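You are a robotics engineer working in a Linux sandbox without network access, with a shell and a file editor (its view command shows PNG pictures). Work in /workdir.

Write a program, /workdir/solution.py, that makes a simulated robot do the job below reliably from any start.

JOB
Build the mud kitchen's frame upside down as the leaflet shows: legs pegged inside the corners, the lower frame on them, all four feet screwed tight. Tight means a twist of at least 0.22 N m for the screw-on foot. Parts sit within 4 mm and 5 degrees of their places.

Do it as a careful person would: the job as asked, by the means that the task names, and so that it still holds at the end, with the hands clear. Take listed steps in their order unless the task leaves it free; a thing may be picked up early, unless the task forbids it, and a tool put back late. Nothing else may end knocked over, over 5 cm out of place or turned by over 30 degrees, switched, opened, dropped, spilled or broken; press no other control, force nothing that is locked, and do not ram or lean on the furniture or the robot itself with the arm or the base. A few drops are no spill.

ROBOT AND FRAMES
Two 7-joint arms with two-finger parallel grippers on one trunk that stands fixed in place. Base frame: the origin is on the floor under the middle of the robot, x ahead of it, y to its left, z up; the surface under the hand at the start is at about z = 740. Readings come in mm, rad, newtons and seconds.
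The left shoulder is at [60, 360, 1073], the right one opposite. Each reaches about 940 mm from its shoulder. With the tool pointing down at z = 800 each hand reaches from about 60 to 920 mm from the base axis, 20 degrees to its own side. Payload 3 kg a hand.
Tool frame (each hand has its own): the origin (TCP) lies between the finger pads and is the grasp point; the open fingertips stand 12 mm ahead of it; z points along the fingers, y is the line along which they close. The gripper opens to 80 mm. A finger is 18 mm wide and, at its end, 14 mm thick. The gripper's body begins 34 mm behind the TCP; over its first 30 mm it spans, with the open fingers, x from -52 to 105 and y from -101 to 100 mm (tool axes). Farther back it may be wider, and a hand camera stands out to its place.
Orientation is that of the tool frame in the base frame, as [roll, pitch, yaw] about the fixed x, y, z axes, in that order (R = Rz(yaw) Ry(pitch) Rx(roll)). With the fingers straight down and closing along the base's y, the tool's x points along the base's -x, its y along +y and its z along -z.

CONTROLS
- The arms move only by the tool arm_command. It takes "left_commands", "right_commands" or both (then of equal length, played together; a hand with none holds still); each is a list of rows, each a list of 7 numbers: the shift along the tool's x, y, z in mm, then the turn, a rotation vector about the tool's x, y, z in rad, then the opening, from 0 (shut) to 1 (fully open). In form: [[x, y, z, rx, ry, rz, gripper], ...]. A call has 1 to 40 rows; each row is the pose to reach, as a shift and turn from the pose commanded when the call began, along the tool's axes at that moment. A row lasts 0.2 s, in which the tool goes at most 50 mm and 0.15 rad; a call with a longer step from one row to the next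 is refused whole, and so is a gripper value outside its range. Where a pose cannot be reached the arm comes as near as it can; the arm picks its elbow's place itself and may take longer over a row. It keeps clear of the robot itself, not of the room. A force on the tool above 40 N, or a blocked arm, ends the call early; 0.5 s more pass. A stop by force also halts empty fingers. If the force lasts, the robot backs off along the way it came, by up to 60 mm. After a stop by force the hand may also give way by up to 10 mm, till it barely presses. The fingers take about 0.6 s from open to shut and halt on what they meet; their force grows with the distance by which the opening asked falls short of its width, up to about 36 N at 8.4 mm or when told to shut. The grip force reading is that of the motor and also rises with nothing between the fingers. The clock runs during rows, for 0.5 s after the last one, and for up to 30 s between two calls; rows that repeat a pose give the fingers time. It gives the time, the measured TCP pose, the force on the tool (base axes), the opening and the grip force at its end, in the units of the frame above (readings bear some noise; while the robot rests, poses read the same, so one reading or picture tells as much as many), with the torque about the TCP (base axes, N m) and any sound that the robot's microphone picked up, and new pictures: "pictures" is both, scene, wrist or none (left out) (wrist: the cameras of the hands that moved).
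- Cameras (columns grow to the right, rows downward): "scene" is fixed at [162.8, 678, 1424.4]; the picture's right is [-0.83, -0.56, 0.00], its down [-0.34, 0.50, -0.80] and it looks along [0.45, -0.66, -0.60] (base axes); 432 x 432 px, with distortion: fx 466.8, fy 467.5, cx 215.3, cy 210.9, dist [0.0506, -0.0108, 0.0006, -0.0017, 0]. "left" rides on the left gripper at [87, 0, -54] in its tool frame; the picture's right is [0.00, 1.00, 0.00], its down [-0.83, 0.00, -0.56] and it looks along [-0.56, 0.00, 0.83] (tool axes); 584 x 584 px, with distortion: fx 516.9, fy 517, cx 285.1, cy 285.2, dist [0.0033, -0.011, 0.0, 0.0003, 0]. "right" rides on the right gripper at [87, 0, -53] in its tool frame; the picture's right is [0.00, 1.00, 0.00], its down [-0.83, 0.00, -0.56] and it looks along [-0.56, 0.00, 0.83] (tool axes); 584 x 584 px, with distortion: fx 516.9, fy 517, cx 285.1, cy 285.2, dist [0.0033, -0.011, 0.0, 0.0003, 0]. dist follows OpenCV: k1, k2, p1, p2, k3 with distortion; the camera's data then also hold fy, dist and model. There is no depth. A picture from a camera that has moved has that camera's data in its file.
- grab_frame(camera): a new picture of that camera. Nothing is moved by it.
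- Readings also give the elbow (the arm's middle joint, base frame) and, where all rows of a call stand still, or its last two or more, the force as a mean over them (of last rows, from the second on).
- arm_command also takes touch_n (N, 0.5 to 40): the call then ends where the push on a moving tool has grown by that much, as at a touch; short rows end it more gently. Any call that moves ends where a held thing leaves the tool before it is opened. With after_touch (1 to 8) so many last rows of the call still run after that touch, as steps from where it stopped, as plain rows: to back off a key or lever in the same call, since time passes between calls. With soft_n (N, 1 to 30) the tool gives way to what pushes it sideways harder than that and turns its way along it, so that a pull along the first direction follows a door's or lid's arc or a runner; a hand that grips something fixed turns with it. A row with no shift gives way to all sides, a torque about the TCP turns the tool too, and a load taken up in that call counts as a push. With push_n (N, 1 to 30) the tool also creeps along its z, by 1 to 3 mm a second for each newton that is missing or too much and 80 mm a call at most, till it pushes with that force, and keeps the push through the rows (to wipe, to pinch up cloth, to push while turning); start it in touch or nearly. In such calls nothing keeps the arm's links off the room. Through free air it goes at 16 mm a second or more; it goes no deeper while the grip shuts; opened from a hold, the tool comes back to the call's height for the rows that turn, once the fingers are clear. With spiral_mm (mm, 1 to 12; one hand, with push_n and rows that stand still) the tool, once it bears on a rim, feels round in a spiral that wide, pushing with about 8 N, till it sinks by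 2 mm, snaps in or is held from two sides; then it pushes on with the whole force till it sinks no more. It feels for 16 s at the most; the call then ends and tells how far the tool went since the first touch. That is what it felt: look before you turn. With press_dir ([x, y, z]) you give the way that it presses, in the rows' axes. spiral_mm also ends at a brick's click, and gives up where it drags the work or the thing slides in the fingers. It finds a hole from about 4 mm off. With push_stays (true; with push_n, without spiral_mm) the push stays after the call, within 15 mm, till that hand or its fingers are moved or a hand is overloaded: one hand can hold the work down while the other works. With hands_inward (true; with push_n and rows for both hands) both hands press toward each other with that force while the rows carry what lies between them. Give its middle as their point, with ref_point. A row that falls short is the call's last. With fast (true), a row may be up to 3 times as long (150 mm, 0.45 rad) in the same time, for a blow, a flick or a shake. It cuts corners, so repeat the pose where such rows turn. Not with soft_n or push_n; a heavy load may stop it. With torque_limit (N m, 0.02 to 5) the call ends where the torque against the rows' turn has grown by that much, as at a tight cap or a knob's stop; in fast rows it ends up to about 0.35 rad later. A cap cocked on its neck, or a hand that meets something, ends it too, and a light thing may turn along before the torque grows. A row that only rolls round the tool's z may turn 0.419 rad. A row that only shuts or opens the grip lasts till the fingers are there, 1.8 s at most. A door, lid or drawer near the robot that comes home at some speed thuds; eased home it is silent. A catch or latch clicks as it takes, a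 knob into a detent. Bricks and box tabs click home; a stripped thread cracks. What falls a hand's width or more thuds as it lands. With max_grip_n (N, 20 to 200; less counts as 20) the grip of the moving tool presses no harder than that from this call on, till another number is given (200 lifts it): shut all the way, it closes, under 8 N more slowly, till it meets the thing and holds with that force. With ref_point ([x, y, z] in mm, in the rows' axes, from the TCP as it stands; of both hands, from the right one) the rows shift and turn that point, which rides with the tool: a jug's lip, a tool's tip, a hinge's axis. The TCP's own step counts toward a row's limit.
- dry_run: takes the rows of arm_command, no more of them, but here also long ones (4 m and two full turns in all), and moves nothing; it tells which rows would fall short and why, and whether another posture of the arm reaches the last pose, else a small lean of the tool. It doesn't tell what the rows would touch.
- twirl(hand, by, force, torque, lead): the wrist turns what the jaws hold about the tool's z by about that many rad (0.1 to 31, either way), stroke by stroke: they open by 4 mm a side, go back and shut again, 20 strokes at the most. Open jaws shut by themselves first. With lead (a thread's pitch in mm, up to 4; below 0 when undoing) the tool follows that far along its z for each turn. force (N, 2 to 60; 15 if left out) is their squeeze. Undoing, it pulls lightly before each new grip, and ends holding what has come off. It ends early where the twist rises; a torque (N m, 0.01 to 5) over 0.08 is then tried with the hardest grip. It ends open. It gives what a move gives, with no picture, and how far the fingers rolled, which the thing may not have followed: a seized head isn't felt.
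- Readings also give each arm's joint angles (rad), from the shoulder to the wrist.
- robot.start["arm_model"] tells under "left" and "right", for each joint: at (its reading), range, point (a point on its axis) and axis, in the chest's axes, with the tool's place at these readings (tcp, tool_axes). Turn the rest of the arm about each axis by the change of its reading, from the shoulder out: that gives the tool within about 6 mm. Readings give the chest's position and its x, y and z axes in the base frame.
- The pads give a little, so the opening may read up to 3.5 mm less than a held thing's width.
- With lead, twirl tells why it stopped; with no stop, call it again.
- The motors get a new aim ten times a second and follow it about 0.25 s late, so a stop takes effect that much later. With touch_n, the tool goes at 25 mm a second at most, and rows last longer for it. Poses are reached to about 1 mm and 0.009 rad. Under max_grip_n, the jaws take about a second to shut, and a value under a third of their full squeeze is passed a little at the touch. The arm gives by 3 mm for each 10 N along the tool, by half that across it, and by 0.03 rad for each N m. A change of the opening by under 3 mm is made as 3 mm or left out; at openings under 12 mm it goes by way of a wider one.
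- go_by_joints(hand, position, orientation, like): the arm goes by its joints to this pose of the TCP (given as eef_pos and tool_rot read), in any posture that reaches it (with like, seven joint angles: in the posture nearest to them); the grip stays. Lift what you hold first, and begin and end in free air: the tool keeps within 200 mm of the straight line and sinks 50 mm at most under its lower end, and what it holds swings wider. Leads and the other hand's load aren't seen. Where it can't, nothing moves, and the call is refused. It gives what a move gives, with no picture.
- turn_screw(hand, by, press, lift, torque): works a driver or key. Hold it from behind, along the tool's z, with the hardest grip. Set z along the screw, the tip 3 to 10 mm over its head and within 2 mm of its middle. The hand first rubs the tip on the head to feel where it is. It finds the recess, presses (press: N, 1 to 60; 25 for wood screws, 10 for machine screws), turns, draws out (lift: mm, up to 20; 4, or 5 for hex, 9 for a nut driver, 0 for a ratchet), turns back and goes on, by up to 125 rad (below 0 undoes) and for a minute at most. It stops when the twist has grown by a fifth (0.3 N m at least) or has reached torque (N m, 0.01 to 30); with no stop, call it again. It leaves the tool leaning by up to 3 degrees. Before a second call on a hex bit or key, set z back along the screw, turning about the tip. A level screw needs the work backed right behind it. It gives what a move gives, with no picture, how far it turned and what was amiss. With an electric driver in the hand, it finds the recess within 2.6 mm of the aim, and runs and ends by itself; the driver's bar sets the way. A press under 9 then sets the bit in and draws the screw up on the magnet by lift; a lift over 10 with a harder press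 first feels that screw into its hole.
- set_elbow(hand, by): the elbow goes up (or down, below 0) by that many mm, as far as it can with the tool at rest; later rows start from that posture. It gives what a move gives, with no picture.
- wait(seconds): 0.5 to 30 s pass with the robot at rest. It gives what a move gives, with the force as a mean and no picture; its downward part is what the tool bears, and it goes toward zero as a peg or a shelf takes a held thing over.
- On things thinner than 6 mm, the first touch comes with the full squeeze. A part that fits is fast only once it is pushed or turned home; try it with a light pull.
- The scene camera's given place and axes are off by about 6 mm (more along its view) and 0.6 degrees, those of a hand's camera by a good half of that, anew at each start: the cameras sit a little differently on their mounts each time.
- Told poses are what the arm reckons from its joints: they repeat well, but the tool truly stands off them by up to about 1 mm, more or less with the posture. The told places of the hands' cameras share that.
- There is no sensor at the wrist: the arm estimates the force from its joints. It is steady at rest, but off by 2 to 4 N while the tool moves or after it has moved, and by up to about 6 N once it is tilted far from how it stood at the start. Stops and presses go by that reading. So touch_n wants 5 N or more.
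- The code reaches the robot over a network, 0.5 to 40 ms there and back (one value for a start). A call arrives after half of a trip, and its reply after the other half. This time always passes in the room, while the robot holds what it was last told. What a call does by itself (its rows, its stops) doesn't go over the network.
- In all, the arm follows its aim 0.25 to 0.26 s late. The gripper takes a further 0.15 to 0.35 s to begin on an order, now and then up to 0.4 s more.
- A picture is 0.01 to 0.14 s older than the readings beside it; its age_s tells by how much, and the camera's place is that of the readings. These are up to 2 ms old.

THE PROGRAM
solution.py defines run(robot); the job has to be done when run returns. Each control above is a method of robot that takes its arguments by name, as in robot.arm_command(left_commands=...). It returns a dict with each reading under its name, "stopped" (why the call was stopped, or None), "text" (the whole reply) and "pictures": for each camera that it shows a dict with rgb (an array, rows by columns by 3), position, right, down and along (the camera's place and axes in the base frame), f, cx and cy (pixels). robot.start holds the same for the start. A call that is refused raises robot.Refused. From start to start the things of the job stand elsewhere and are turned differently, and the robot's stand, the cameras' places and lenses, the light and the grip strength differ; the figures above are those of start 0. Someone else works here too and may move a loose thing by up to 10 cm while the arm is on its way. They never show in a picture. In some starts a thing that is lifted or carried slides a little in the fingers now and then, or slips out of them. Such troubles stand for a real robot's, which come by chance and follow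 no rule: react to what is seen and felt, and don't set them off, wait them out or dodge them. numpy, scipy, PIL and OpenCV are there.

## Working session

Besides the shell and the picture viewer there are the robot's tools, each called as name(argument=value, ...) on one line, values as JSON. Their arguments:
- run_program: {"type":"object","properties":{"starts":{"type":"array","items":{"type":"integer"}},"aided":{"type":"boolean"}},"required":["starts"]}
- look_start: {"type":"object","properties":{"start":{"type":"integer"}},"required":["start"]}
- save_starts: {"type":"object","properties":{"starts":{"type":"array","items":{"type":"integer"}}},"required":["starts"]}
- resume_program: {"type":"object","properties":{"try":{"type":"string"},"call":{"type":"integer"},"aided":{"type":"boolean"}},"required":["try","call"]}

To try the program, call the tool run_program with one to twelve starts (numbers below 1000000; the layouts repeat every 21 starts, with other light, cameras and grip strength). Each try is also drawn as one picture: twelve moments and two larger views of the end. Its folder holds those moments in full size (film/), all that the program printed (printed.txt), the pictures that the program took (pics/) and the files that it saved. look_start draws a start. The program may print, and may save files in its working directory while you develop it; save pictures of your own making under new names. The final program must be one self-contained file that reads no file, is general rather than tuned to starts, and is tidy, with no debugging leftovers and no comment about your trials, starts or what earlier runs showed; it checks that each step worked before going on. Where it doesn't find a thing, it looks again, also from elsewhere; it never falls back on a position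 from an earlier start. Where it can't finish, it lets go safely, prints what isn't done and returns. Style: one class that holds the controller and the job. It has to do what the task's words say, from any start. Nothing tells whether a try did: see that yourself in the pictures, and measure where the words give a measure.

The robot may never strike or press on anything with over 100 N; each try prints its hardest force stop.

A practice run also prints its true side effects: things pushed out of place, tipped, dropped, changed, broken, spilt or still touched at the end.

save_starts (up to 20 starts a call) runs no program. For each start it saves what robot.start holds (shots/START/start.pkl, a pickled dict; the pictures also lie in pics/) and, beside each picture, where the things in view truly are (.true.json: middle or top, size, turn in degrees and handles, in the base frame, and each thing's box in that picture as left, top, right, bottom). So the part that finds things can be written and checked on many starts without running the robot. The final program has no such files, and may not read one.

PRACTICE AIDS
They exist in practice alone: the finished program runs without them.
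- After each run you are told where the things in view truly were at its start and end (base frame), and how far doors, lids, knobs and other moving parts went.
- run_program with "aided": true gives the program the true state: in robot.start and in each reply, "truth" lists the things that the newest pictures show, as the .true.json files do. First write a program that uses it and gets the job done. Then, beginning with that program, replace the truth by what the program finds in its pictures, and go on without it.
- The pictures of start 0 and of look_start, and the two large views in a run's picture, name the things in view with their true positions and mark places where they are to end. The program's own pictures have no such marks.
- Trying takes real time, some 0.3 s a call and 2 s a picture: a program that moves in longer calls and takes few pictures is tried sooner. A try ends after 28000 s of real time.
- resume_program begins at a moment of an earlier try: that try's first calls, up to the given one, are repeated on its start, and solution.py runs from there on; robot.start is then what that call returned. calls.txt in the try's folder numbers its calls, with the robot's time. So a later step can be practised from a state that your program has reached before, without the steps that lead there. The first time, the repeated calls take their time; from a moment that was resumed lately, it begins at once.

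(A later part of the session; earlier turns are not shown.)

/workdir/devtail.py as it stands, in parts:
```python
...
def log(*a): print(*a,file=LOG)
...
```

```bash
cd /workdir && cat src/60_job.py src/70_run.py; cat devtail.py; cat mkr.py
```

```text
    # ---------------------------------------------------------------- fitting the parts

    def see_frame(self, view):
        """Measures the frame's place anew."""
        seated = [seat.part for seat in self.seats if seat.part]
        held = [part for part in self.held.values() if part]
        before = self.frame.p, self.frame.R
        for reaches, play in ((8, 5, 3, 2), 3), ((24, 16, 10, 6, 3, 2), 10):
            self.frame.p, self.frame.R = before
            self.fit([self.frame], [view], [[play, play, 0.1, 0.0005, 0.0005, play / 300]], reaches,
                     seated + held + self.loose('leg'))
            self.settle()
            if self.frame.quality > 0.6:
                return
        if self.frame.quality < 0.45:
            raise Setback("the frame isn't where it was")

    def turn_at(self, hand, seat, rises=(0, 60)):
        """Of the turns in which the held part fills its seat, the one that suits the arm best; in the frame's axes."""
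        def comfort(R):
            poses = [self.tool_for(hand, *pose_in(self.frame, seat.p + rise * Z, R)) for rise in rises]
            postures = [self.posture(hand, *pose) for pose in poses]
            return min(min(posture.slack, 30) - abs(posture.twist) for posture in postures)
        return max(seat.R @ seat.alike, key=comfort)

    def fit_leg(self, hand, seat):
        """Leans the leg, feels its low corner into a corner of the socket, and stands it up on the way down."""
        leg, R = self.held[hand], self.turn_at(hand, seat)

        def leaning(corner, lean, inset, height):
            tilt = turn(np.cross(Z, corner) * lean * DEG)
            low = seat.p * (1, 1, 0) + corner * (15.5 - inset) + (FRAME_TOP + height) * Z
            return pose_in(self.frame, low - tilt @ corner * 15, tilt @ R)

        def comfort(corner):
            p, facing = self.tool_for(hand, *leaning(corner, 12, 4.5, 22))
            return min(self.posture(hand, p, facing).slack, 60) + min(self.room(hand, p[None], facing[None])[0], 15)

        for corner in sorted((np.array([x, y, 0]) for x in (1, -1) for y in (1, -1)), key=comfort, reverse=True)[:3]:
            self.see_frame(self.bring(hand, *leaning(corner, 12, 4.5, 22)))
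            self.carry(hand, [leaning(corner, 12, 4.5, 4)], 20)
            steps = (12, 4.5, -3.3), (12, -5, -3.3), (12, -5, -7), (8, -4, -9), (4, -3, -12), (0, -1, -18)
            self.carry(hand, [leaning(corner, *step) for step in steps], 4, touch_n=12)
            for _ in range(3):
                self.carry(hand, [leaning(corner, 0, 0.5, -59)], 5, touch_n=8)
                if leg.p[2] < TABLE + FRAME_FLOOR + 4:
                    self.let_go(hand, 70)
                    return
                if leg.p[2] > TABLE + FRAME_TOP - 8:
                    break
            self.shift(hand, (TABLE + FRAME_TOP + 22 - leg.p[2]) * Z, step=10)
        raise Setback("the leg doesn't go into its socket")

    def fit_peg(self, hand, seat):
        """Feels the peg's tip into its hole, slides it most of the way in and lets go."""
        peg, inward = self.held[hand], seat.R[:, 0]

        def out_by(gap, up=0.0, side=0.0):
            return pose_in(self.frame, seat.p - gap * inward + (0, side, up), seat.R)

        def gap():
            return (out_by(0)[0] - peg.p) @ self.frame.R @ inward

        for offset in PEG_PROBES:
            self.see_frame(self.bring(hand, *out_by(PEG_SHAFT + 16, up=70)))
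            self.carry(hand, [out_by(PEG_SHAFT + 16, *offset)], 30)
            self.carry(hand, [out_by(PEG_SHAFT + 5, *offset)], 10)
            self.carry(hand, [out_by(PEG_SHAFT - 10, *offset)], 3, touch_n=6)
            self.see_frame(self.check_load(hand))
            if peg.R[:, 0] @ self.frame.R @ inward < np.cos(7 * DEG):
                raise Setback('the peg has turned in the fingers')
            if gap() < PEG_SHAFT - 5:
                break
            self.carry(hand, [out_by(PEG_SHAFT + 16, *offset)], 10)
        else:
            raise Setback("the peg doesn't find its hole")
        for _ in range(3):
            if not self.carry(hand, [out_by(13)], 4, touch_n=6):
                break
        self.set_jaws(hand, GRASPS['peg'].opening)
        self.held[hand] = None
        self.shift(hand, self.frame.R @ inward * -42, step=20)

    def push_peg(self, hand, seat):
        """Pushes the peg home with the shut fingers."""
        inward, R = self.frame.R @ seat.R[:, 0], self.frame.R @ seat.R @ aim(0, 20 * DEG)
        home = pose_in(self.frame, seat.p + 8 * Z, seat.R)[0] - (PEG_HEAD + 13) * inward
        self.opening[hand] = 0
        self.go(hand, home - 45 * inward, R)
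        self.move(hand, home - 18 * inward, R, step=6)
        self.move(hand, home + 3 * inward, R, step=3, touch_n=15)
        self.shift(hand, -30 * inward, step=15)

    def fit_rail(self, hand, seat):
        """Sets the rail, sloping a little, first on the stud under the camera and then on the far one."""
        rail, half = self.held[hand], RAIL_HALF[seat.kind] - 15
        middle, level = pose_in(self.frame, seat.p, self.turn_at(hand, seat))
        end = np.sign(rail.in_hand[1][0, 0])
        near, far = (np.array([side * end * half, 0, -9 * (seat.kind == 'long rail')]) for side in (1, -1))
        sloping = level @ turn(Y * end * 10 / (2 * half))

        def set_on(hole, point):
            return point - sloping @ hole, sloping

        def engages(hole, tip):
            self.carry(hand, [set_on(hole, tip + 4 * Z)], 10)
            miss = (tip - rail.p - rail.R @ hole) * (1, 1, 0)
            if np.linalg.norm(miss) > 0.6:
                self.shift(hand, miss)
            self.shift(hand, (tip - rail.p - rail.R @ hole - 7 * Z) * Z, step=3, touch_n=6)
            self.check_load(hand)
            return (rail.p + rail.R @ hole - tip)[2] < -3.5

        tip = middle + level @ (end * half, 0, FRAME_FLOOR + LEG_TIP - RAIL_LEVEL)
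        for probe in PROBES[[0, 0, 1, 2, 3, 4]]:
            tip = self.stud_tip(self.bring(hand, *set_on(near, tip + level @ (end * 22, 30, 22))), tip)
            self.carry(hand, [set_on(near, tip + 12 * Z)], 20)
            if engages(near, tip + level @ probe):
                break
            self.shift(hand, 25 * Z, step=10)
        else:
            raise Setback(f"the {rail.kind} doesn't find the first stud")
        if not any(engages(far, tip + level @ (probe - 2 * end * half * X)) for probe in PROBES):
            raise Setback(f"the {rail.kind} doesn't find the second stud")
        self.carry(hand, [(rail.p - 4 * Z, level)], 4, touch_n=7)
        height = self.tool(hand)[0][2] + middle[2] - rail.p[2] - 1
        if not any(self.rub_down(hand, seat, height, reach) for reach in (1.8, 3.5, 5.5)):
            raise Setback(f"the {rail.kind} doesn't go all the way down")
        self.let_go(hand)

    def rub_down(self, hand, seat, height, reach):
        """Presses a rail down, working its shoulders past the other rails' edges. Tells whether the tool got that low."""
        start = self.tool(hand)[0]
        along, outward = self.frame.R @ seat.R[:, 0], self.frame.R @ unit(seat.p * (1, 1, 0))
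        for side in (0, 1, -1, 0) if seat.kind == 'short rail' else (0, 0):
            place = (start + reach * side * along + abs(side) * outward)[:2]
            self.move(hand, np.r_[place, max(height, self.tool(hand)[0][2] - 2)], step=2)
            self.move(hand, np.r_[place, height], step=3, touch_n=7)
        return self.tool(hand)[0][2] < height + 3

    def fit_foot(self, hand, seat):
        """Turns the foot onto its stud till a light pull shows that the thread has it, and runs it most of the way down."""
        foot = self.held[hand]
        tip = pose_in(self.frame, seat.p * (1, 1, 0) + (FRAME_FLOOR + LEG_TIP) * Z, seat.R)[0]
        facing = self.upright(hand, tip + 15 * Z, self.twist_range(hand)[0] + 0.8)[1]
        R = turn(Z * heading(facing @ foot.in_hand[1][:, 0]))

        def catches(point):
            self.carry(hand, [(point + 12 * Z, turn(Z * heading(foot.R[:, 0])))], 25)
            self.wind_back(hand)
            wound = turn(Z * heading(foot.R[:, 0]))
            self.carry(hand, [(point + 3 * Z, wound)], 10)
            unloaded = self.force(hand)
            self.carry(hand, [(point - 7 * Z, wound)], 2, touch_n=5)
            self.shift(hand, -1.2 * Z)
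            self.roll(hand, STROKE, THREAD_PITCH)
            self.shift(hand, 9 * Z, step=3)
            if (unloaded - self.force(hand))[2] > 5.5:
                self.shift(hand, -7.5 * Z, step=3)
                return True
            self.wind_back(hand)
            return False

        for probes in PROBES[:1], PROBES[:5], PROBES:
            tip = self.stud_tip(self.bring(hand, tip + 22 * Z - 45 * facing[:, 0], R), tip)
            if any(catches(tip + facing @ probe) for probe in probes):
                break
            self.shift(hand, 20 * Z, step=10)
        else:
            raise Setback("the foot doesn't catch on its stud")
        self.held[hand], seat.part = None, foot
        for _ in range(5):
            self.set_jaws(hand, 45)
            self.wind_back(hand)
            self.grip_foot(hand, 20)
            self.roll(hand, STROKE, THREAD_PITCH)
        self.set_jaws(hand, 45)

    def grip_foot(self, hand, force):
        self.set_jaws(hand, 0, max_grip_n=force)
        if abs(self.width(hand) - GRASPS['foot'].widths[0]) > 4:
            raise Setback("the foot isn't on its stud")

    def twist(self, hand):
        """Turns the tool a short step in the tightening direction, and returns the twist that it then bears."""
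        self.roll(hand, 0.04)
        return self.now[hand + '_ft_torque'][2]

    def snug(self, hand):
        """Turns the foot with the hardest grip, and returns the highest twist that it bore for some steps on end."""
        self.set_jaws(hand, 50)
        self.wind_back(hand)
        idle = np.mean([self.twist(hand) for _ in range(5)])
        self.grip_foot(hand, 200)
        readings, borne = [self.twist(hand) for _ in range(3)], 0.0
        while len(readings) < 18 and borne < FOOT_TWIST + 0.12:
            readings.append(self.twist(hand))
            borne = max(borne, np.mean(readings[-4:]) - idle)
        self.set_jaws(hand, 50)
        return borne

    def tighten(self, hand, seat):
        """Turns the foot on till it is measured to bear the twist asked for, and lifts the hand off."""
        p = pose_in(self.frame, seat.p + 16 * Z, seat.R)[0]
        if np.linalg.norm(self.tool(hand)[0] - p) > 20:
            p = p + self.inspect(hand, seat) * (1, 1, 0)
            self.opening[hand] = 50
            self.go(hand, *self.upright(hand, p + 40 * Z, 0))
            self.move(hand, p, step=8, touch_n=10)
        for _ in range(3):
            self.wind_back(hand)
            self.grip_foot(hand, 200)
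            self.take(self.robot.twirl(hand=hand, by=12.0, lead=THREAD_PITCH, force=20, torque=FOOT_TWIST))
            if tight := self.snug(hand) > FOOT_TWIST:
                break
        self.shift(hand, 50 * Z, step=25)
        if not tight:
            raise Setback("the foot doesn't get tight")

    def inspect(self, hand, seat):
        """Looks at a fitted part, and returns how far it is off its place."""
        p, R = pose_in(self.frame, seat.p, seat.R)
        self.opening[hand] = 80
        target = p + (120 if seat.kind == 'leg' else 0) * Z
        view = self.look_at(hand, target, 280, (-30, -20) if seat.kind == 'peg' else (0, -15, 10))
        self.see_frame(view)
        p, R = pose_in(self.frame, seat.p, seat.R)
        tries = [Record(kind=seat.kind, p=p - out * R[:, 0], R=R) for out in ((0, 6, 13, 25) if seat.kind == 'peg' else (0,))]
        for tried in tries:
            self.fit([tried], [view], [[3, 3, 3, 0.02, 0.02, 0.02]], (8, 5, 3, 2),
                     [part for part in self.parts if part is not seat.part])
        best = max(tries, key=lambda tried: tried.quality)
        if best.quality < LEAST_QUALITY[seat.kind]:
            raise Setback(f"the {seat.kind} isn't in its place")
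        return best.p - p

    def finish(self, seat):
        """Brings a part that sits in its seat all the way home, and checks that it is."""
        seat.tries += 1
        if seat.kind == 'peg':
            self.push_peg(seat.hand, seat)
        if seat.kind == 'foot':
            self.tighten(seat.hand, seat)
        offset = self.inspect(seat.hand, seat)
        seat.done = seat.kind != 'peg' or offset @ self.frame.R @ seat.R[:, 0] > -2.2

    # ---------------------------------------------------------------- the job

    def next_righting(self, kind):
        """How to deal with a fallen part that is of this kind or in the frame's way; None if there is nothing to do."""
        fallen = [part for part in self.loose(kind) + self.in_the_way(self.work_pose) if self.astray(part)]
        pairs = self.outlook() if fallen else []
        return first_of(self.retrieval(pair.part, pair.hands) for pair in pairs if pair.part in fallen)

    def fit_next(self, kind):
        pairs = self.pairings(kind, self.frame)
        if not pairs:
            raise Setback(f'a {kind} is missing')
        ready = [pair for pair in pairs if pair.way]
        if not ready:
            plan = (first_of(self.parking(pair.part, pair.hands) for pair in pairs)
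                    or first_of(self.retrieval(pair.part, pair.hands) for pair in pairs))
            if not plan:
                raise Setback(f'no {kind} can be taken')
            self.relocate(plan)
            return
        pair = max(ready, key=lambda pair: pair.part.p[0] if kind == 'leg' else pair.way.ease)
        hand, seat = pair.way.hand, pair.seat
        if 'rail' in kind:
            middle = pose_in(self.frame, seat.p, seat.R)[0]
            self.see_frame(self.look_at(hand, middle, 300, (-10, -25, 5)))
        self.pick(pair.part, pair.way)
        seat.hand, seat.tries = hand, 0
        {'leg': self.fit_leg, 'peg': self.fit_peg, 'foot': self.fit_foot}.get(kind, self.fit_rail)(hand, seat)
        seat.part = pair.part
        self.settle()

    def next_step(self):
        """Does what comes next. Tells whether there was anything left to do."""
        unfinished = [seat for seat in self.seats if seat.part and not seat.done and seat.tries < MOST_TRIES]
        kinds = [kind for kind in ORDER if self.open_seats(kind)]
        if unfinished:
            self.finish(unfinished[0])
        elif not kinds:
            return False
        elif plan := self.next_righting(kinds[0]):
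            self.relocate(plan)
        elif not self.sited:
            self.choose_work_pose()
        elif plan := kinds[0] == 'leg' and self.next_clearing():
            self.relocate(plan)
        elif self.work_pose is not self.frame:
            raise Setback("the frame's way can't be cleared")
        else:
            self.fit_next(kinds[0])
        return True

    def build(self):
        """Works step by step. It looks the table over at first, after each setback and at the end."""
        unsure, stalls = True, 0
        for _ in range(MOST_STEPS):
            try:
                if unsure:
                    self.free_hands()
                    self.survey()
                self.attempt = None
                worked = self.next_step()
                if unsure and not worked:
                    break
                unsure, stalls = not worked, 0
            except (Setback, self.robot.Refused) as setback:
                print(f'setback: {setback}')
                self.failures.append(self.attempt)
                unsure, stalls = True, stalls + 1
                if len(self.failures) > MOST_SETBACKS or stalls > MOST_STALLS:
                    break
        self.withdraw()

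    def withdraw(self):
        """Lets go of all, takes the hands away and tells what isn't done."""
        for _ in range(2):
            with contextlib.suppress(Setback, self.robot.Refused):
                self.free_hands()
                for hand in HANDS:
                    self.go_home(hand)
        left = [f"{count} of {COUNT[kind]} for '{kind}'" for kind in ORDER
                if (count := sum(seat.kind == kind and not seat.done for seat in self.seats))]
        print('not done: ' + ', '.join(left) if left else 'done')

import pickle, time, copy, types, traceback, sys
np.set_printoptions(precision=2,suppress=True,linewidth=170)
exec(open('/workdir/pk.py').read())
LOG=open('log.txt','w',buffering=1)
def log(*a): print(*a,file=LOG)
class Spy:
    def __init__(s,robot):
        s.r=robot; s.start=robot.start; s.n=0; s.Refused=robot.Refused; s.truth={}; s.last=robot.start
    def __getattr__(s,name):
        f=getattr(s.r,name)
        def call(**k):
            r=f(**k); s.n+=1; s.last=r
            for t in r.get('truth') or []: s.truth[t['name']]=t
            if name not in('grab_frame','dry_run'):
                h=k.get('hand') or ('left' if 'left_commands' in k else 'right')
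                opts={a:b for a,b in k.items() if not a.endswith('commands') and a!='hand'}
                where='<'.join([x.name for x in traceback.extract_stack()[:-1] if x.name not in('follow','move','shift','travel','<module>')][::-1][:2])
                log(f" #{s.n} {r['clock']:.0f}s {where} {h[0]} n{len(k.get(h+'_commands',[]))} p{r[h+'_eef_pos']} F{r[h+'_contact_force']} w{r[h+'_grip_width']} q{np.round(r[h+'_joint angles'],1)}",opts or '',r.get('fingers rolled',''),('STOP '+r['stopped'].replace('the force on the tool','F').replace('stopped in ','')[:110]) if r['stopped'] else '', ('SOUND '+str([(a,b) for a,b in r.items() if 'sound' in a or 'hear' in a])) if any('sound' in a or 'hear' in a for a in r) else '')
            return r
        return call
class Dev(Builder):
    def __init__(s,robot,state=None):
        if state:
            vars(s).update(pload(state)); s.robot=Spy(robot); s.now=robot.start; s.robot.n=s.calls
        else: super().__init__(Spy(robot))
    def look(s,hand):
        v=super().look(hand)
        rec=dict(vars(v)); rec['image']=None; rec['rgb']=cv2.imencode('.jpg',v.rgb,[cv2.IMWRITE_JPEG_QUALITY,97,cv2.IMWRITE_JPEG_SAMPLING_FACTOR,0x111111])[1]; rec['truth']=s.robot.last.get('truth')
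        pdump((rec,[dict(vars(p)) for p in s.parts],s.mount),f'v{s.robot.n:04d}.pkl')
        log(f' #{s.robot.n} look {hand[0]}','<'.join([x.name for x in traceback.extract_stack()[:-1]][::-1][:3]))
        return v
    def fit(s,parts,views,*a,**k):
        before=[(p.p.copy(),p.R.copy()) for p in parts]
        super().fit(parts,views,*a,**k)
        if len(views)==1 and len(parts)==1:
            p=parts[0]; log(f'    fit {p.kind} {p.p} d{p.p-before[0][0]} r{turn_of(p.R@before[0][1].T)/DEG} q{p.quality:.2f} n{p.support}')
    def state(s):
        s.calls=s.robot.n; pdump({k:v for k,v in vars(s).items() if k not in('robot','now','budget')},f's{s.robot.n:04d}.pkl'); log('STATE',s.robot.n)
    def next_step(s):
        s.state(); s.budget-=1
        if s.budget<0: raise Enough
        try: return super().next_step()
        except Exception as e:
            log('SETBACK',s.robot.n,e,'>'.join(f.name for f in traceback.extract_tb(e.__traceback__)[2:])); s.state(); raise
    def stud_tip(s,v,e):
        t=super().stud_tip(v,e); log('    stud',t,t-e); return t
    def rehearse(s,g):
        c=super().rehearse(g); log('REHEARSE',g.p,c); return c
    def pick(s,part,way):
        log('PICK',part.kind,way.hand,part.p,'tilt %.0f'%np.degrees(np.arccos(np.clip(-(part.R@way.R)[2,2],-1,1))),'ease %.0f'%way.ease); super().pick(part,way)
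    def put_down(s,hand,spot):
        log('PUT',spot.p); super().put_down(hand,spot)
    def inspect(s,hand,seat):
        o=super().inspect(hand,seat); log('INSPECT',seat.kind,seat.p,o@s.frame.R@seat.R); return o
    def twist(s,hand):
        t=super().twist(hand); log('   T %.2f'%t); return t
    def snug(s,hand):
        t=super().snug(hand); log('TWIST %.2f'%t); return t
    def rub_down(s,hand,seat,height,reach):
        r=super().rub_down(hand,seat,height,reach); log('RUB %.1f %.1f'%(height,s.tool(hand)[0][2])); return r
    def survey(s):
        try: super().survey()
        except Exception as e:
            log('SETBACK',s.robot.n,e,'>'.join(f.name for f in traceback.extract_tb(e.__traceback__)[1:])); raise
        for p in s.loose(): log('   LOOSE',p.kind,p.p,'up',p.R[2],'q%.2f'%p.quality)
    def relocate(s,plan):
        w=plan.way; log('PLAN',plan.part.kind,plan.part.p,'DRAG' if not w else 'PASS' if w.first else 'TIP' if plan.spot.R[2,2]<.99 else 'PARK',plan.spot.p); super().relocate(plan)
    def next_righting(s,kind):
        if s.budget>100 or not ALLKINDS: return super().next_righting(kind)
        plan=first_of(Builder.next_righting(s,k) for k in ORDER)
        if not plan: raise Enough
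        return plan
ALLKINDS=False
class Enough(Exception): pass
def run(robot):
    c=robot.start['clock']; state=STATES[min(STATES,key=lambda k:abs(k[0]-c)/5+np.linalg.norm(np.subtract(k[2],robot.start[k[1]+'_eef_pos'])))] if c>5 else None
    j=Dev(robot,state); t0=time.time(); j.budget=STEPS if state else 999
    try: j.build()
    except Enough: pass
    except Exception as e:
        print('FAIL',repr(e)[:200],'call',j.robot.n,'>'.join(f.name for f in traceback.extract_tb(e.__traceback__)[1:])); log(traceback.format_exc())
    j.state()
    print('seated',sum(s.part is not None for s in j.seats),'clock %.0f real %.0f'%(j.now['clock'],time.time()-t0))
# mkr.py STEPS run:call ...   dev build that picks its state by the robot's clock
import sys,glob,re
src=''.join(open(f).read() for f in sorted(glob.glob('/workdir/src/*.py')))+open('/workdir/devtail.py').read()
states={}
for a in sys.argv[2:]:
    r,n=a.split(':'); d=glob.glob(f'/workdir/runs/0{r}')[0]
    c=[(float(m[2]),{'l':'left','r':'right'}[m[3]],eval(m[4])) for l in open(d+'/log.txt') if (m:=re.match(r' #(\d+) (\d+)s \S+ (.) n\d+ p\[(.*?)\]',l)) and int(m[1])<=int(n)][-1]
    states[c]=f'{d}/s{int(n):04d}.pkl'; open(states[c]).close()
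print(states)
open('/workdir/solution.py','w').write(src+f"STATES={states!r}; STEPS={sys.argv[1]}\n")
```

```bash
cd /workdir && ls runs | tail -50 | tr '\n' ' '; cat tmp/q4.py; python3 - <<'E'
import re,glob
import numpy as np
for d in sorted(glob.glob('runs/03*')):
    try: L=open(d+'/log.txt').read().split('\n')
    except: continue
    prev={}
    for l in L:
        m=re.match(r' #(\d+) (\d+)s (\S+) (.) n(\d+) p\[(.*?)\].* q\[(.*?)\]',l)
        if not m: continue
        q=np.array(m[7].split(),float); h=m[4]
        big=abs(q[0])>1.8
        if h in prev and big!=prev[h][0]:
            print(d[5:],m[1],m[3],h,'ENTER' if big else 'leave','p',m[6],'q',prev[h][1],'->',q)
        prev[h]=(big,q)
E
```

```text
022_start11 022_start5 023_start1 023_start2 023_start3 023_start4 023_start6 023_start7 023_start8 023_start9 024_start7 025_start7 026_start7 027_start7 028_start21 028_start26 028_start31 028_start32 028_start33 028_start34 028_start35 028_start36 028_start37 028_start38 028_start39 028_start40 029_start42 029_start43 029_start44 029_start45 029_start46 029_start47 029_start48 029_start49 029_start50 029_start51 029_start52 029_start53 030_start54 030_start55 030_start56 030_start57 031_start36 032_start37 033_start57 034_start51 035_start50 036_start43 037_start50 038_start46 import re,glob,numpy as np
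for f in sorted(glob.glob('runs/028_*/log.txt')+glob.glob('runs/03*/log.txt')):
    o={'l':[],'r':[]}
    for l in open(f):
        if m:=re.match(r' #(\d+) \d+s (\S+) (.) n\d+ p\[(.*?)\].* q\[(.*?)\]',l):
            q=np.array(m[5].split(),float)
            if abs(q[0])>2.2 or abs(q[2])>2.6 or abs(q[4])>2.6: o[m[3]].append((int(m[1]),m[2].split('<')[0],q[[0,1,2,4]].tolist()))
    print(f[5:16],*[f'{h}:{len(v)} {v[0] if v else ""}..{v[-1][0] if v else ""}' for h,v in o.items() if v])
030_start54 242 go<pick r ENTER p 447.2, -341.4, 795.0 q [ 1.5 -0.3 -1.8  2.7  0.1  0.5 -2. ] -> [ 2.  -0.4 -2.2  2.7 -0.   0.3 -1.8]
030_start54 261 look_at<inspect r leave p 486.4, -164.3, 970.5 q [ 2.5 -0.5 -2.4  2.5 -0.   0.2 -1.5] -> [ 1.2 -0.2 -0.7  2.6 -1.   0.7 -1.3]
030_start54 542 go<hover r ENTER p 799.3, -411.7, 866.3 q [ 0.7 -0.9 -0.9  2.1 -0.7  1.7 -0.5] -> [ 2.5 -1.1 -2.3  1.3 -0.8  1.1  0.3]
030_start54 601 go_home<go r leave p 427.9, -558.6, 1193.8 q [ 2.9 -1.1 -1.7  1.  -1.1  1.7 -3. ] -> [ 0.9 -1.  -0.9  2.1 -0.7  1.7 -0.6]
030_start54 662 go<hover r ENTER p 625.5, -304.7, 866.5 q [ 0.8 -1.  -0.9  2.1 -0.7  1.7 -0.5] -> [ 2.2 -0.7 -2.1  2.1 -0.9  0.9  0.5]
030_start54 721 go_home<survey r leave p 424.7, -521.3, 1189.2 q [ 2.3 -0.9 -1.4  1.8 -0.9  1.6 -2.8] -> [ 0.8 -0.9 -0.8  2.2 -0.6  1.6 -0.8]
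030_start56 405 go<hover l ENTER p 613.9, 479.1, 866.3 q [ 0.7 -0.9 -0.9  2.2 -0.6  1.6 -0.6] -> [ 2.  -0.6 -2.2  2.1 -0.7  0.8  0.6]
030_start56 525 look_at<inspect l leave p 470.8, 86.0, 1116.0 q [ 2.3 -0.3 -1.8  2.2 -0.3  0.9  1.1] -> [ 1.8 -0.4 -1.   2.2 -0.4  1.2  1.2]
030_start56 668 survey<survey l ENTER p 552.2, 349.7, 1198.5 q [ 1.2  0.6 -1.1  1.2  0.5  1.6  1.3] -> [ 2.1  0.4 -2.2  2.   0.3  1.4  0.8]
030_start56 676 survey<survey l leave p 401.0, 601.0, 1198.1 q [ 2.2 -0.4 -2.4  1.3 -0.3  1.6 -0.8] -> [ 1.8  0.6 -2.5  2.2  0.3  1.4 -1.4]
030_start57 150 carry<fit_peg r ENTER p 527.9, -347.4, 786.6 q [ 1.8 -0.9 -2.1  2.4 -0.9  0.5 -1.1] -> [ 1.9 -0.9 -2.1  2.4 -0.9  0.5 -1. ]
030_start57 154 fit_peg<fit_next r leave p 525.1, -356.6, 787.0 q [ 1.9 -0.9 -2.1  2.4 -0.9  0.5 -1. ] -> [ 1.8 -0.9 -2.1  2.4 -0.9  0.5 -1.1]
030_start57 156 push_peg<finish r ENTER p 527.2, -344.6, 788.1 q [ 1.8 -0.9 -2.1  2.4 -0.9  0.5 -1.1] -> [ 1.9 -0.9 -2.1  2.4 -0.9  0.5 -1. ]
030_start57 158 push_peg<finish r leave p 527.0, -353.0, 788.7 q [ 1.9 -0.9 -2.1  2.4 -0.9  0.5 -1. ] -> [ 1.8 -0.9 -2.1  2.4 -0.9  0.5 -1.1]
030_start57 169 go<bring r ENTER p 701.3, -384.5, 855.2 q [ 1.7 -0.9 -2.   2.4 -1.1  0.6 -1.1] -> [ 2.1 -1.  -2.   1.8 -0.8  0.9 -1.1]
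030_start57 184 go_home<go r leave p 398.0, -598.9, 1201.4 q [ 2.3 -0.7 -1.9  2.  -1.3  1.1 -1.3] -> [ 0.7 -0.9 -0.9  2.2 -0.6  1.6 -0.5]
030_start57 358 survey<survey r ENTER p 349.0, -48.5, 1200.3 q [ 1.5  1.3 -2.   1.3  1.3  2.1  0.6] -> [ 2.1  1.4 -2.3  2.   1.1  2.1  0.4]
030_start57 360 survey<survey r leave p 648.4, -50.2, 1201.5 q [ 2.1  1.4 -2.3  2.   1.1  2.1  0.4] -> [ 1.2  1.2 -1.9  1.1  1.3  2.   1. ]
030_start57 420 survey<survey r ENTER p 349.8, -50.0, 1200.6 q [ 1.5  1.3 -2.1  1.3  1.4  2.1  0.6] -> [ 2.1  1.4 -2.3  2.1  1.   2.1  0.4]
030_start57 422 survey<survey r leave p 648.4, -50.9, 1200.7 q [ 2.1  1.4 -2.3  2.1  1.   2.1  0.4] -> [ 1.2  1.2 -1.9  1.1  1.3  2.   1. ]
030_start57 452 survey<survey r ENTER p 349.8, -50.4, 1201.3 q [ 1.5  1.3 -2.1  1.3  1.4  2.1  0.6] -> [ 2.1  1.5 -2.3  2.1  1.1  2.1  0.4]
030_start57 454 survey<survey r leave p 649.3, -49.4, 1199.7 q [ 2.1  1.5 -2.3  2.1  1.1  2.1  0.4] -> [ 1.2  1.2 -1.9  1.1  1.3  2.   1. ]
030_start57 484 survey<survey r ENTER p 348.7, -48.6, 1200.0 q [ 1.5  1.3 -2.1  1.3  1.4  2.1  0.6] -> [ 2.1  1.4 -2.3  2.1  1.   2.1  0.4]
030_start57 486 survey<survey r leave p 647.7, -48.8, 1200.7 q [ 2.1  1.4 -2.3  2.1  1.   2.1  0.4] -> [ 1.3  1.2 -1.9  1.2  1.3  2.   1. ]
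030_start57 516 survey<survey r ENTER p 351.1, -50.5, 1199.2 q [ 1.5  1.3 -2.1  1.3  1.4  2.1  0.6] -> [ 2.1  1.5 -2.3  2.1  1.1  2.1  0.4]
030_start57 518 survey<survey r leave p 647.7, -49.4, 1202.9 q [ 2.1  1.5 -2.3  2.1  1.1  2.1  0.4] -> [ 1.3  1.2 -1.9  1.2  1.3  2.   1. ]
030_start57 534 survey<survey l ENTER p 647.7, 49.8, 1203.2 q [-0.5 -0.9  0.9  2.1  0.7  1.6  0.7] -> [-1.9 -0.7  1.8  1.2  0.7  1.7  1.2]
030_start57 536 survey<survey l leave p 548.1, 349.0, 1202.9 q [-1.9 -0.7  1.8  1.2  0.7  1.7  1.2] -> [-1.3 -0.6  1.   2.   0.5  1.5  0.7]
030_start57 548 survey<survey r ENTER p 349.4, -50.6, 1199.6 q [ 1.5  1.3 -2.1  1.3  1.4  2.1  0.6] -> [ 2.1  1.4 -2.3  2.1  1.   2.1  0.4]
030_start57 550 survey<survey r leave p 649.2, -49.0, 1200.9 q [ 2.1  1.4 -2.3  2.1  1.   2.1  0.4] -> [ 1.3  1.2 -1.9  1.1  1.3  2.   1. ]
030_start57 580 survey<survey r ENTER p 349.9, -50.3, 1201.6 q [ 1.5  1.3 -2.1  1.3  1.4  2.1  0.6] -> [ 2.1  1.5 -2.3  2.1  1.1  2.1  0.4]
030_start57 582 survey<survey r leave p 649.2, -49.8, 1199.3 q [ 2.1  1.5 -2.3  2.1  1.1  2.1  0.4] -> [ 1.2  1.2 -1.9  1.1  1.3  2.   1. ]
030_start57 612 survey<survey r ENTER p 349.4, -50.3, 1200.4 q [ 1.5  1.3 -2.1  1.3  1.4  2.1  0.6] -> [ 2.1  1.4 -2.3  2.1  1.   2.1  0.4]
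030_start57 614 survey<survey r leave p 649.2, -49.8, 1201.1 q [ 2.1  1.4 -2.3  2.1  1.   2.1  0.4] -> [ 1.2  1.2 -1.9  1.1  1.3  2.   1. ]
030_start57 630 survey<survey l ENTER p 646.6, 49.1, 1204.5 q [-0.9 -1.3  0.9  2.1  1.   2.   0.5] -> [-1.9 -1.1  1.3  1.2  1.2  1.9  1. ]
030_start57 632 survey<survey l leave p 549.4, 349.5, 1204.8 q [-1.9 -1.1  1.3  1.2  1.2  1.9  1. ] -> [-1.7 -1.1  1.   1.9  0.9  1.8  0.4]
030_start57 636 survey<survey l ENTER p 649.4, 449.6, 1203.5 q [-1.4 -0.5  1.   1.9  0.4  1.5 -2.1] -> [-2.1 -0.4  1.7  1.6  0.4  1.5 -1.5]
030_start57 640 survey<survey l leave p 399.7, 602.3, 1204.1 q [-2.8 -0.6  1.9  1.2  0.6  1.7 -1.3] -> [-1.7 -0.7  0.8  2.2  0.5  1.6 -1.6]
030_start57 644 survey<survey r ENTER p 350.0, -50.9, 1199.3 q [ 1.5  1.3 -2.1  1.3  1.4  2.1  0.6] -> [ 2.1  1.4 -2.3  2.1  1.   2.1  0.4]
030_start57 646 survey<survey r leave p 648.4, -48.9, 1201.8 q [ 2.1  1.4 -2.3  2.1  1.   2.1  0.4] -> [ 1.3  1.2 -1.9  1.1  1.3  2.   1. ]
030_start57 662 survey<survey l ENTER p 648.5, 51.3, 1204.4 q [-1.1 -1.5  0.8  2.1  1.1  2.2  0.4] -> [-1.9 -1.2  1.2  1.1  1.3  2.   1. ]
030_start57 664 survey<survey l leave p 548.9, 348.7, 1204.2 q [-1.9 -1.2  1.2  1.1  1.3  2.   1. ] -> [-1.8 -1.2  1.   1.9  1.   2.   0.3]
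030_start57 668 survey<survey l ENTER p 648.8, 450.2, 1203.8 q [-1.6 -0.7  1.1  1.9  0.6  1.6 -2.2] -> [-2.1 -0.7  1.5  1.6  0.7  1.6 -1.6]
030_start57 690 survey<survey l leave p 547.7, -49.0, 1203.2 q [-1.9 -0.9  0.9  2.1  0.6  1.6 -1.7] -> [-1.7 -1.3  1.   1.3  1.4  2.2  0.6]
030_start57 694 survey<survey l ENTER p 647.9, 48.6, 1203.1 q [-1.  -1.4  0.8  2.1  1.1  2.1  0.4] -> [-1.9 -1.2  1.2  1.1  1.3  2.   1. ]
030_start57 696 survey<survey l leave p 550.2, 349.4, 1203.9 q [-1.9 -1.2  1.2  1.1  1.3  2.   1. ] -> [-1.8 -1.2  1.   1.9  1.   1.9  0.3]
030_start57 700 survey<survey l ENTER p 649.7, 451.1, 1203.0 q [-1.6 -0.6  1.1  1.9  0.5  1.5 -2.2] -> [-2.1 -0.6  1.5  1.5  0.6  1.6 -1.6]
030_start57 722 survey<survey l leave p 549.1, -48.5, 1204.6 q [-1.9 -0.9  0.9  2.2  0.6  1.6 -1.7] -> [-1.6 -1.3  1.1  1.3  1.4  2.1  0.6]
030_start57 726 survey<survey l ENTER p 647.7, 50.6, 1203.2 q [-1.1 -1.5  0.8  2.   1.1  2.2  0.4] -> [-1.9 -1.2  1.2  1.1  1.3  2.   1. ]
030_start57 728 survey<survey l leave p 549.3, 349.0, 1202.2 q [-1.9 -1.2  1.2  1.1  1.3  2.   1. ] -> [-1.8 -1.2  1.   1.9  1.   2.   0.3]
030_start57 732 survey<survey l ENTER p 649.1, 451.0, 1204.3 q [-1.6 -0.7  1.1  1.9  0.6  1.6 -2.2] -> [-2.1 -0.7  1.5  1.5  0.7  1.6 -1.6]
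030_start57 740 survey<survey r ENTER p 349.7, -50.2, 1199.7 q [ 1.6  1.2 -1.9  1.3  1.3  2.   0.6] -> [ 2.1  1.4 -2.3  2.1  1.   2.1  0.4]
030_start57 742 survey<survey r leave p 647.6, -49.6, 1200.5 q [ 2.1  1.4 -2.3  2.1  1.   2.1  0.4] -> [ 1.3  1.2 -1.9  1.1  1.3  2.   1. ]
030_start57 754 survey<survey l leave p 551.1, -47.9, 1202.8 q [-1.9 -0.9  0.9  2.1  0.6  1.6 -1.7] -> [-1.7 -1.3  1.   1.3  1.4  2.2  0.6]
030_start57 758 survey<survey l ENTER p 648.3, 50.3, 1202.8 q [-0.9 -1.3  0.9  2.1  1.   2.   0.5] -> [-1.9 -1.1  1.4  1.1  1.2  1.9  1.1]
030_start57 760 survey<survey l leave p 547.9, 349.4, 1202.4 q [-1.9 -1.1  1.4  1.1  1.2  1.9  1.1] -> [-1.7 -1.   1.   1.9  0.9  1.8  0.4]
030_start57 764 survey<survey l ENTER p 648.2, 451.0, 1203.4 q [-1.4 -0.4  1.   1.9  0.4  1.5 -2. ] -> [-2.1 -0.4  1.8  1.6  0.4  1.5 -1.4]
030_start57 768 survey<survey l leave p 399.2, 601.3, 1202.0 q [-2.8 -0.6  1.9  1.2  0.6  1.7 -1.3] -> [-1.7 -0.7  0.8  2.2  0.5  1.5 -1.6]
030_start57 772 survey<survey r ENTER p 348.8, -49.2, 1201.0 q [ 1.5  1.3 -2.1  1.3  1.4  2.1  0.6] -> [ 2.1  1.4 -2.3  2.   1.1  2.1  0.4]
030_start57 774 survey<survey r leave p 649.2, -50.4, 1201.1 q [ 2.1  1.4 -2.3  2.   1.1  2.1  0.4] -> [ 1.2  1.2 -1.9  1.1  1.3  2.   1. ]
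031_start36 198 go<hover l ENTER p 797.5, 334.1, 862.1 q [-1.4 -0.6  0.6  2.2  0.3  1.5 -1.4] -> [-2.5 -1.1  2.3  1.3  0.8  1.1 -0.3]
031_start36 223 go_home<survey l leave p 399.6, 600.2, 1199.7 q [-2.  -0.7  1.9  1.7  0.7  1.3 -0.3] -> [-1.4 -0.6  0.6  2.2  0.3  1.5 -1.4]
031_start36 228 survey<survey l ENTER p 649.6, 50.3, 1199.3 q [-0.9 -1.3  0.9  2.1  0.9  2.   0.5] -> [-1.9 -1.1  1.4  1.2  1.1  1.9  1. ]
031_start36 230 survey<survey l leave p 549.3, 349.8, 1200.3 q [-1.9 -1.1  1.4  1.2  1.1  1.9  1. ] -> [-1.7 -1.   1.1  1.9  0.9  1.8  0.4]
031_start36 234 survey<survey l ENTER p 650.7, 450.2, 1199.9 q [-1.4 -0.4  1.   2.   0.4  1.4 -2. ] -> [-2.1 -0.4  1.8  1.6  0.4  1.5 -1.4]
031_start36 238 survey<survey l leave p 399.4, 599.3, 1199.4 q [-2.8 -0.6  1.9  1.3  0.6  1.6 -1.3] -> [-1.7 -0.7  0.8  2.2  0.5  1.5 -1.6]
031_start36 256 go<hover l ENTER p 671.4, 289.2, 865.2 q [-1.7 -0.7  0.8  2.2  0.5  1.5 -1.6] -> [-2.  -1.1  1.9  1.9  1.2  1.1 -0.5]
031_start36 264 go<bring l leave p 559.3, 1.3, 1120.8 q [-2.1 -1.2  2.   1.8  1.2  1.1 -0.5] -> [-1.2 -0.3  1.6  2.   1.2  1.1 -1.8]
032_start37 301 go_home<go r ENTER p 401.6, -599.3, 1197.9 q [-1.1  0.9  1.8  2.1 -0.3  0.8 -2.4] -> [-2.5  0.8  2.3  2.2 -0.6  1.6 -0.6]
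032_start37 322 go_home<survey r leave p 400.9, -599.6, 1201.9 q [-2.7 -0.9  2.   1.2  0.8  1.5 -2. ] -> [-1.8 -0.8  0.8  2.2  0.6  1.6 -1.7]
032_start37 343 survey<survey r ENTER p 650.4, -50.6, 1200.8 q [-1.  -1.5  0.8  2.1  1.1  2.1  0.4] -> [-1.9 -1.2  1.2  1.1  1.3  2.   1. ]
032_start37 345 survey<survey r leave p 550.4, -350.4, 1198.9 q [-1.9 -1.2  1.2  1.1  1.3  2.   1. ] -> [-1.8 -1.2  1.   1.9  1.   1.9  0.3]
032_start37 349 survey<survey r ENTER p 649.9, -450.5, 1200.7 q [-1.6 -0.6  1.1  1.9  0.6  1.5 -2.2] -> [-2.1 -0.6  1.5  1.6  0.6  1.6 -1.6]
032_start37 355 look_at<fit_next r leave p 489.3, -125.4, 1133.1 q [-1.9 -0.9  0.9  2.2  0.6  1.6 -1.7] -> [-1.2 -1.2  1.2  2.   0.9  1.7 -1.8]
032_start37 402 survey<survey r ENTER p 650.7, -48.7, 1202.1 q [-0.9 -1.3  0.9  2.1  1.   2.   0.5] -> [-1.9 -1.1  1.4  1.1  1.2  1.9  1.1]
032_start37 404 survey<survey r leave p 550.7, -350.0, 1199.9 q [-1.9 -1.1  1.4  1.1  1.2  1.9  1.1] -> [-1.7 -1.1  1.1  1.9  0.9  1.8  0.4]
032_start37 408 survey<survey r ENTER p 650.6, -450.5, 1200.9 q [-1.4 -0.4  1.   1.9  0.4  1.5 -2.1] -> [-2.1 -0.4  1.8  1.6  0.4  1.5 -1.5]
032_start37 412 survey<survey r leave p 400.2, -600.2, 1200.3 q [-2.8 -0.6  1.9  1.3  0.6  1.6 -1.3] -> [-1.7 -0.7  0.8  2.2  0.5  1.5 -1.6]
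033_start57 358 survey<survey r ENTER p 350.1, -50.6, 1200.0 q [ 1.5  1.2 -2.   1.3  1.3  2.1  0.6] -> [ 2.1  1.5 -2.3  2.1  1.1  2.1  0.4]
033_start57 360 survey<survey r leave p 649.7, -49.7, 1201.0 q [ 2.1  1.5 -2.3  2.1  1.1  2.1  0.4] -> [ 1.2  1.2 -1.9  1.1  1.3  2.   1. ]
034_start51 108 survey<survey r ENTER p 350.4, -49.6, 1199.9 q [ 1.6  1.  -1.8  1.3  1.1  1.9  0.7] -> [ 2.3  1.3 -2.2  2.1  0.9  1.9  0.5]
034_start51 110 survey<survey r leave p 648.7, -52.4, 1200.1 q [ 2.3  1.3 -2.2  2.1  0.9  1.9  0.5] -> [ 1.3  1.  -1.7  1.2  1.1  1.9  1.1]
034_start51 140 survey<survey r ENTER p 410.8, 10.5, 1200.8 q [ 1.   1.1 -1.7  0.4  1.5  2.   1.6] -> [ 2.1  1.2 -2.1  1.8  1.   1.9  1.1]
034_start51 142 survey<survey r leave p 681.1, 9.4, 1199.8 q [ 2.1  1.2 -2.1  1.8  1.   1.9  1.1] -> [ 0.8  1.1 -1.5  0.4  1.3  2.   1.9]
034_start51 173 survey<survey r ENTER p 290.2, 8.5, 1199.8 q [ 1.7  1.1 -1.9  1.3  1.2  2.   0.3] -> [ 2.4  1.4 -2.3  2.   1.   2.1  0.1]
034_start51 175 survey<survey r leave p 589.2, 9.1, 1200.4 q [ 2.4  1.4 -2.3  2.   1.   2.1  0.1] -> [ 1.5  1.1 -1.9  1.3  1.2  2.   0.6]
034_start51 179 survey<survey r ENTER p 489.5, -391.1, 1199.6 q [ 1.7  1.2 -2.2  2.1  0.9  1.9 -0.1] -> [ 2.1  0.6 -2.4  2.1  0.4  1.5 -2.6]
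034_start51 181 survey<survey r leave p 590.5, -391.9, 1200.6 q [ 2.1  0.6 -2.4  2.1  0.4  1.5 -2.6] -> [ 1.7  0.3 -2.   1.8  0.3  1.4 -1.9]
034_start51 208 hand_over<relocate r ENTER p 557.6, -117.2, 1241.5 q [ 1.5  0.7 -2.4  2.2  0.5  1.5 -1.6] -> [ 2.3  0.3 -2.2  2.   1.   1.4 -3.3]
034_start51 215 go<bring r leave p 750.1, -122.8, 939.9 q [ 2.4  0.2 -2.1  2.   1.   1.3 -3.2] -> [ 1.   1.  -1.   1.3  0.9  1.3 -3.3]
038_start46 118 survey<survey r ENTER p 649.5, -451.5, 1201.8 q [ 1.6 -1.1 -1.1  1.9 -0.9  1.8 -1. ] -> [ 1.9 -0.9 -1.4  1.5 -0.9  1.8 -0.7]
038_start46 120 survey<survey r leave p 650.0, -649.2, 1200.3 q [ 1.9 -0.9 -1.4  1.5 -0.9  1.8 -0.7] -> [ 1.8 -0.9 -1.5  1.2 -0.9  1.8 -0.5]
038_start46 124 go<hover r ENTER p 675.6, -147.1, 943.1 q [ 0.9 -1.1 -0.9  2.1 -0.8  1.8 -0.4] -> [ 2.4 -0.9 -1.9  1.9 -0.9  0.8  0.7]
038_start46 143 go_home<survey r leave p 397.7, -600.3, 1201.1 q [ 2.5 -1.2 -1.5  1.6 -1.2  1.6  0.6] -> [ 1.2 -1.4 -0.8  2.1 -1.   2.1 -0.2]
038_start46 207 survey<survey r ENTER p 350.0, -50.5, 1200.1 q [ 1.6  1.1 -1.8  1.3  1.1  1.9  0.7] -> [ 2.2  1.3 -2.3  2.1  1.   2.   0.5]
038_start46 209 survey<survey r leave p 649.2, -49.4, 1200.3 q [ 2.2  1.3 -2.3  2.1  1.   2.   0.5] -> [ 1.3  1.1 -1.8  1.1  1.2  1.9  1. ]
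```

```bash
cd /workdir && python3 - <<'E'
import re,glob,collections
import numpy as np
C=collections.Counter(); F=collections.Counter()
for d in sorted(glob.glob('runs/028*')+glob.glob('runs/029*')+glob.glob('runs/030*')):
    try: L=open(d+'/log.txt').read().split('\n')
    except: continue
    seen=set()
    for l in L:
        m=re.match(r' #(\d+) (\d+)s (\S+) (.) n(\d+) p\[(.*?)\].* q\[(.*?)\]',l)
        if not m: continue
        p=np.array(eval(m[6])); q=np.array(m[7].split(),float); h=m[4]
        if np.linalg.norm(np.abs(p)-(400,600,1200))<15:
            k=(h,)+tuple((np.round(q[:3]*2)/2).tolist())
            C[k]+=1
            if h not in seen: seen.add(h); F[(h,)+tuple(q.tolist())]+=1
for k,v in sorted(C.items()): print(k,v)
print()
for k,v in sorted(F.items()): print(k,v)
E
sed -n 1,40p runs/028_start21/log.txt | cut -c1-170
```

```text
('l', -2.5, 1.0, 2.0) 2
('l', -2.0, -1.0, 1.0) 3
('l', -1.5, -0.5, 0.5) 5
('l', -1.5, -0.5, 1.0) 2
('l', -1.0, -0.5, 0.0) 2
('l', -1.0, -0.5, 0.5) 4
('l', -0.5, -0.5, -0.5) 2
('l', -0.5, -0.5, -0.0) 11
('l', 0.0, -0.5, -0.5) 107
('l', 0.5, -1.0, -1.0) 2
('l', 0.5, -0.5, -1.0) 4
('l', 0.5, -0.5, -0.5) 6
('l', 1.0, -1.5, -1.0) 1
('l', 1.5, 0.5, -2.5) 3
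('l', 2.0, 0.5, -2.5) 3
('r', -1.5, -0.5, 0.5) 2
('r', -1.5, -0.5, 1.0) 2
('r', -1.0, -0.5, 0.0) 2
('r', -1.0, -0.5, 0.5) 3
('r', -0.5, -0.5, -0.5) 7
('r', -0.5, -0.5, -0.0) 20
('r', -0.0, -0.5, -0.5) 79
('r', 0.5, -1.0, -1.0) 7
('r', 0.5, -0.5, -1.0) 5
('r', 0.5, -0.5, -0.5) 5
('r', 1.0, -1.0, -1.0) 4
('r', 1.5, 0.5, -2.5) 6
('r', 1.5, 1.0, -2.5) 12
('r', 2.0, 0.5, -2.5) 2

('l', -0.2, -0.5, -0.4, 2.2, -0.2, 1.4, -1.0) 1
('l', -0.1, -0.5, -0.4, 2.2, -0.2, 1.4, -0.9) 2
('l', 0.0, -0.5, -0.5, 2.2, -0.3, 1.4, -0.9) 1
('l', 0.0, -0.5, -0.5, 2.2, -0.2, 1.4, -0.9) 2
('l', 0.1, -0.6, -0.6, 2.2, -0.3, 1.4, -0.9) 3
('l', 0.1, -0.5, -0.6, 2.2, -0.3, 1.4, -0.9) 1
('l', 0.1, -0.5, -0.5, 2.2, -0.3, 1.4, -0.9) 1
('l', 0.2, -0.6, -0.6, 2.2, -0.3, 1.5, -0.8) 3
('l', 0.4, -0.7, -0.7, 2.2, -0.4, 1.5, -0.8) 1
('l', 0.4, -0.7, -0.7, 2.2, -0.4, 1.5, -0.7) 1
('r', -0.3, -0.5, -0.3, 2.2, -0.1, 1.4, -1.0) 2
('r', -0.3, -0.5, -0.2, 2.2, -0.1, 1.4, -1.1) 1
('r', -0.2, -0.5, -0.4, 2.2, -0.2, 1.4, -1.0) 1
('r', -0.1, -0.5, -0.4, 2.2, -0.2, 1.4, -1.0) 7
('r', -0.1, -0.5, -0.4, 2.2, -0.2, 1.4, -0.9) 4
('r', -0.0, -0.5, -0.5, 2.2, -0.2, 1.4, -0.9) 1
 #1 2s go_home<survey r n7 p[400.0, -600.3, 1200.2] F[1.4, 1.0, 0.6] w79.9    
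 #2 6s go_home<survey l n16 p[400.6, 598.9, 1200.5] F[-0.8, -1.0, -2.8] w79.9    
 #3 11s survey<survey l n16 p[551.3, -47.7, 1201.5] F[-0.4, -1.3, -2.4] w79.9    
 #4 look l survey<survey<build
 #5 14s survey<survey l n6 p[350.3, 48.1, 1199.8] F[0.0, -0.4, -1.9] w79.9    
 #6 look l survey<survey<build
 #7 16s survey<survey l n8 p[650.1, 49.4, 1201.4] F[0.5, 0.3, -1.0] w79.9    
 #8 look l survey<survey<build
 #9 18s survey<survey l n8 p[549.8, 349.8, 1198.3] F[0.5, -1.1, -2.0] w79.9    
 #10 look l survey<survey<build
 #11 22s survey<survey l n20 p[551.3, 450.3, 1199.9] F[-0.2, -0.3, -1.5] w79.9    
 #12 look l survey<survey<build
 #13 25s survey<survey l n4 p[648.7, 450.3, 1200.2] F[0.6, 0.4, -3.4] w79.9    
 #14 look l survey<survey<build
 #15 27s survey<survey l n5 p[650.7, 649.3, 1199.6] F[1.1, -1.6, -2.2] w79.9    
 #16 look l survey<survey<build
 #17 30s survey<survey l n7 p[400.9, 601.5, 1199.2] F[-0.4, -1.2, -2.2] w79.9    
 #18 look l survey<survey<build
 #19 34s survey<survey r n16 p[548.4, 48.7, 1202.3] F[0.1, 0.7, 0.0] w79.9    
 #20 look r survey<survey<build
 #21 37s survey<survey r n6 p[350.2, -48.3, 1200.4] F[0.7, -0.6, 0.7] w79.9    
 #22 look r survey<survey<build
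 #23 39s survey<survey r n8 p[651.2, -49.7, 1200.1] F[1.0, 0.8, -1.0] w79.9    
 #24 look r survey<survey<build
 #25 41s survey<survey r n8 p[550.0, -350.0, 1201.0] F[1.3, -0.4, 0.5] w79.9    
 #26 look r survey<survey<build
 #27 46s survey<survey r n20 p[550.0, -449.9, 1201.3] F[0.8, -1.0, -0.9] w79.9    
 #28 look r survey<survey<build
 #29 47s survey<survey r n4 p[649.9, -449.6, 1200.3] F[1.5, 0.1, 0.7] w79.9    
 #30 look r survey<survey<build
 #31 49s survey<survey r n5 p[649.5, -648.7, 1201.3] F[2.1, 0.8, 1.1] w79.9    
 #32 look r survey<survey<build
 #33 52s survey<survey r n7 p[400.4, -600.0, 1199.9] F[1.2, 0.4, -1.5] w79.9    
 #34 look r survey<survey<build
REHEARSE [ 640. -120.  740.] 4
REHEARSE [ 620. -140.  740.] 24
REHEARSE [ 660. -160.  740.] 23
REHEARSE [680. -80. 740.] 4
   LOOSE long rail [ 593.05 -589.36  749.18] up [ 0. -0.  1.] q0.93
   LOOSE long rail [638.6  276.65 748.53] up [-0.  0.  1.] q0.95
```

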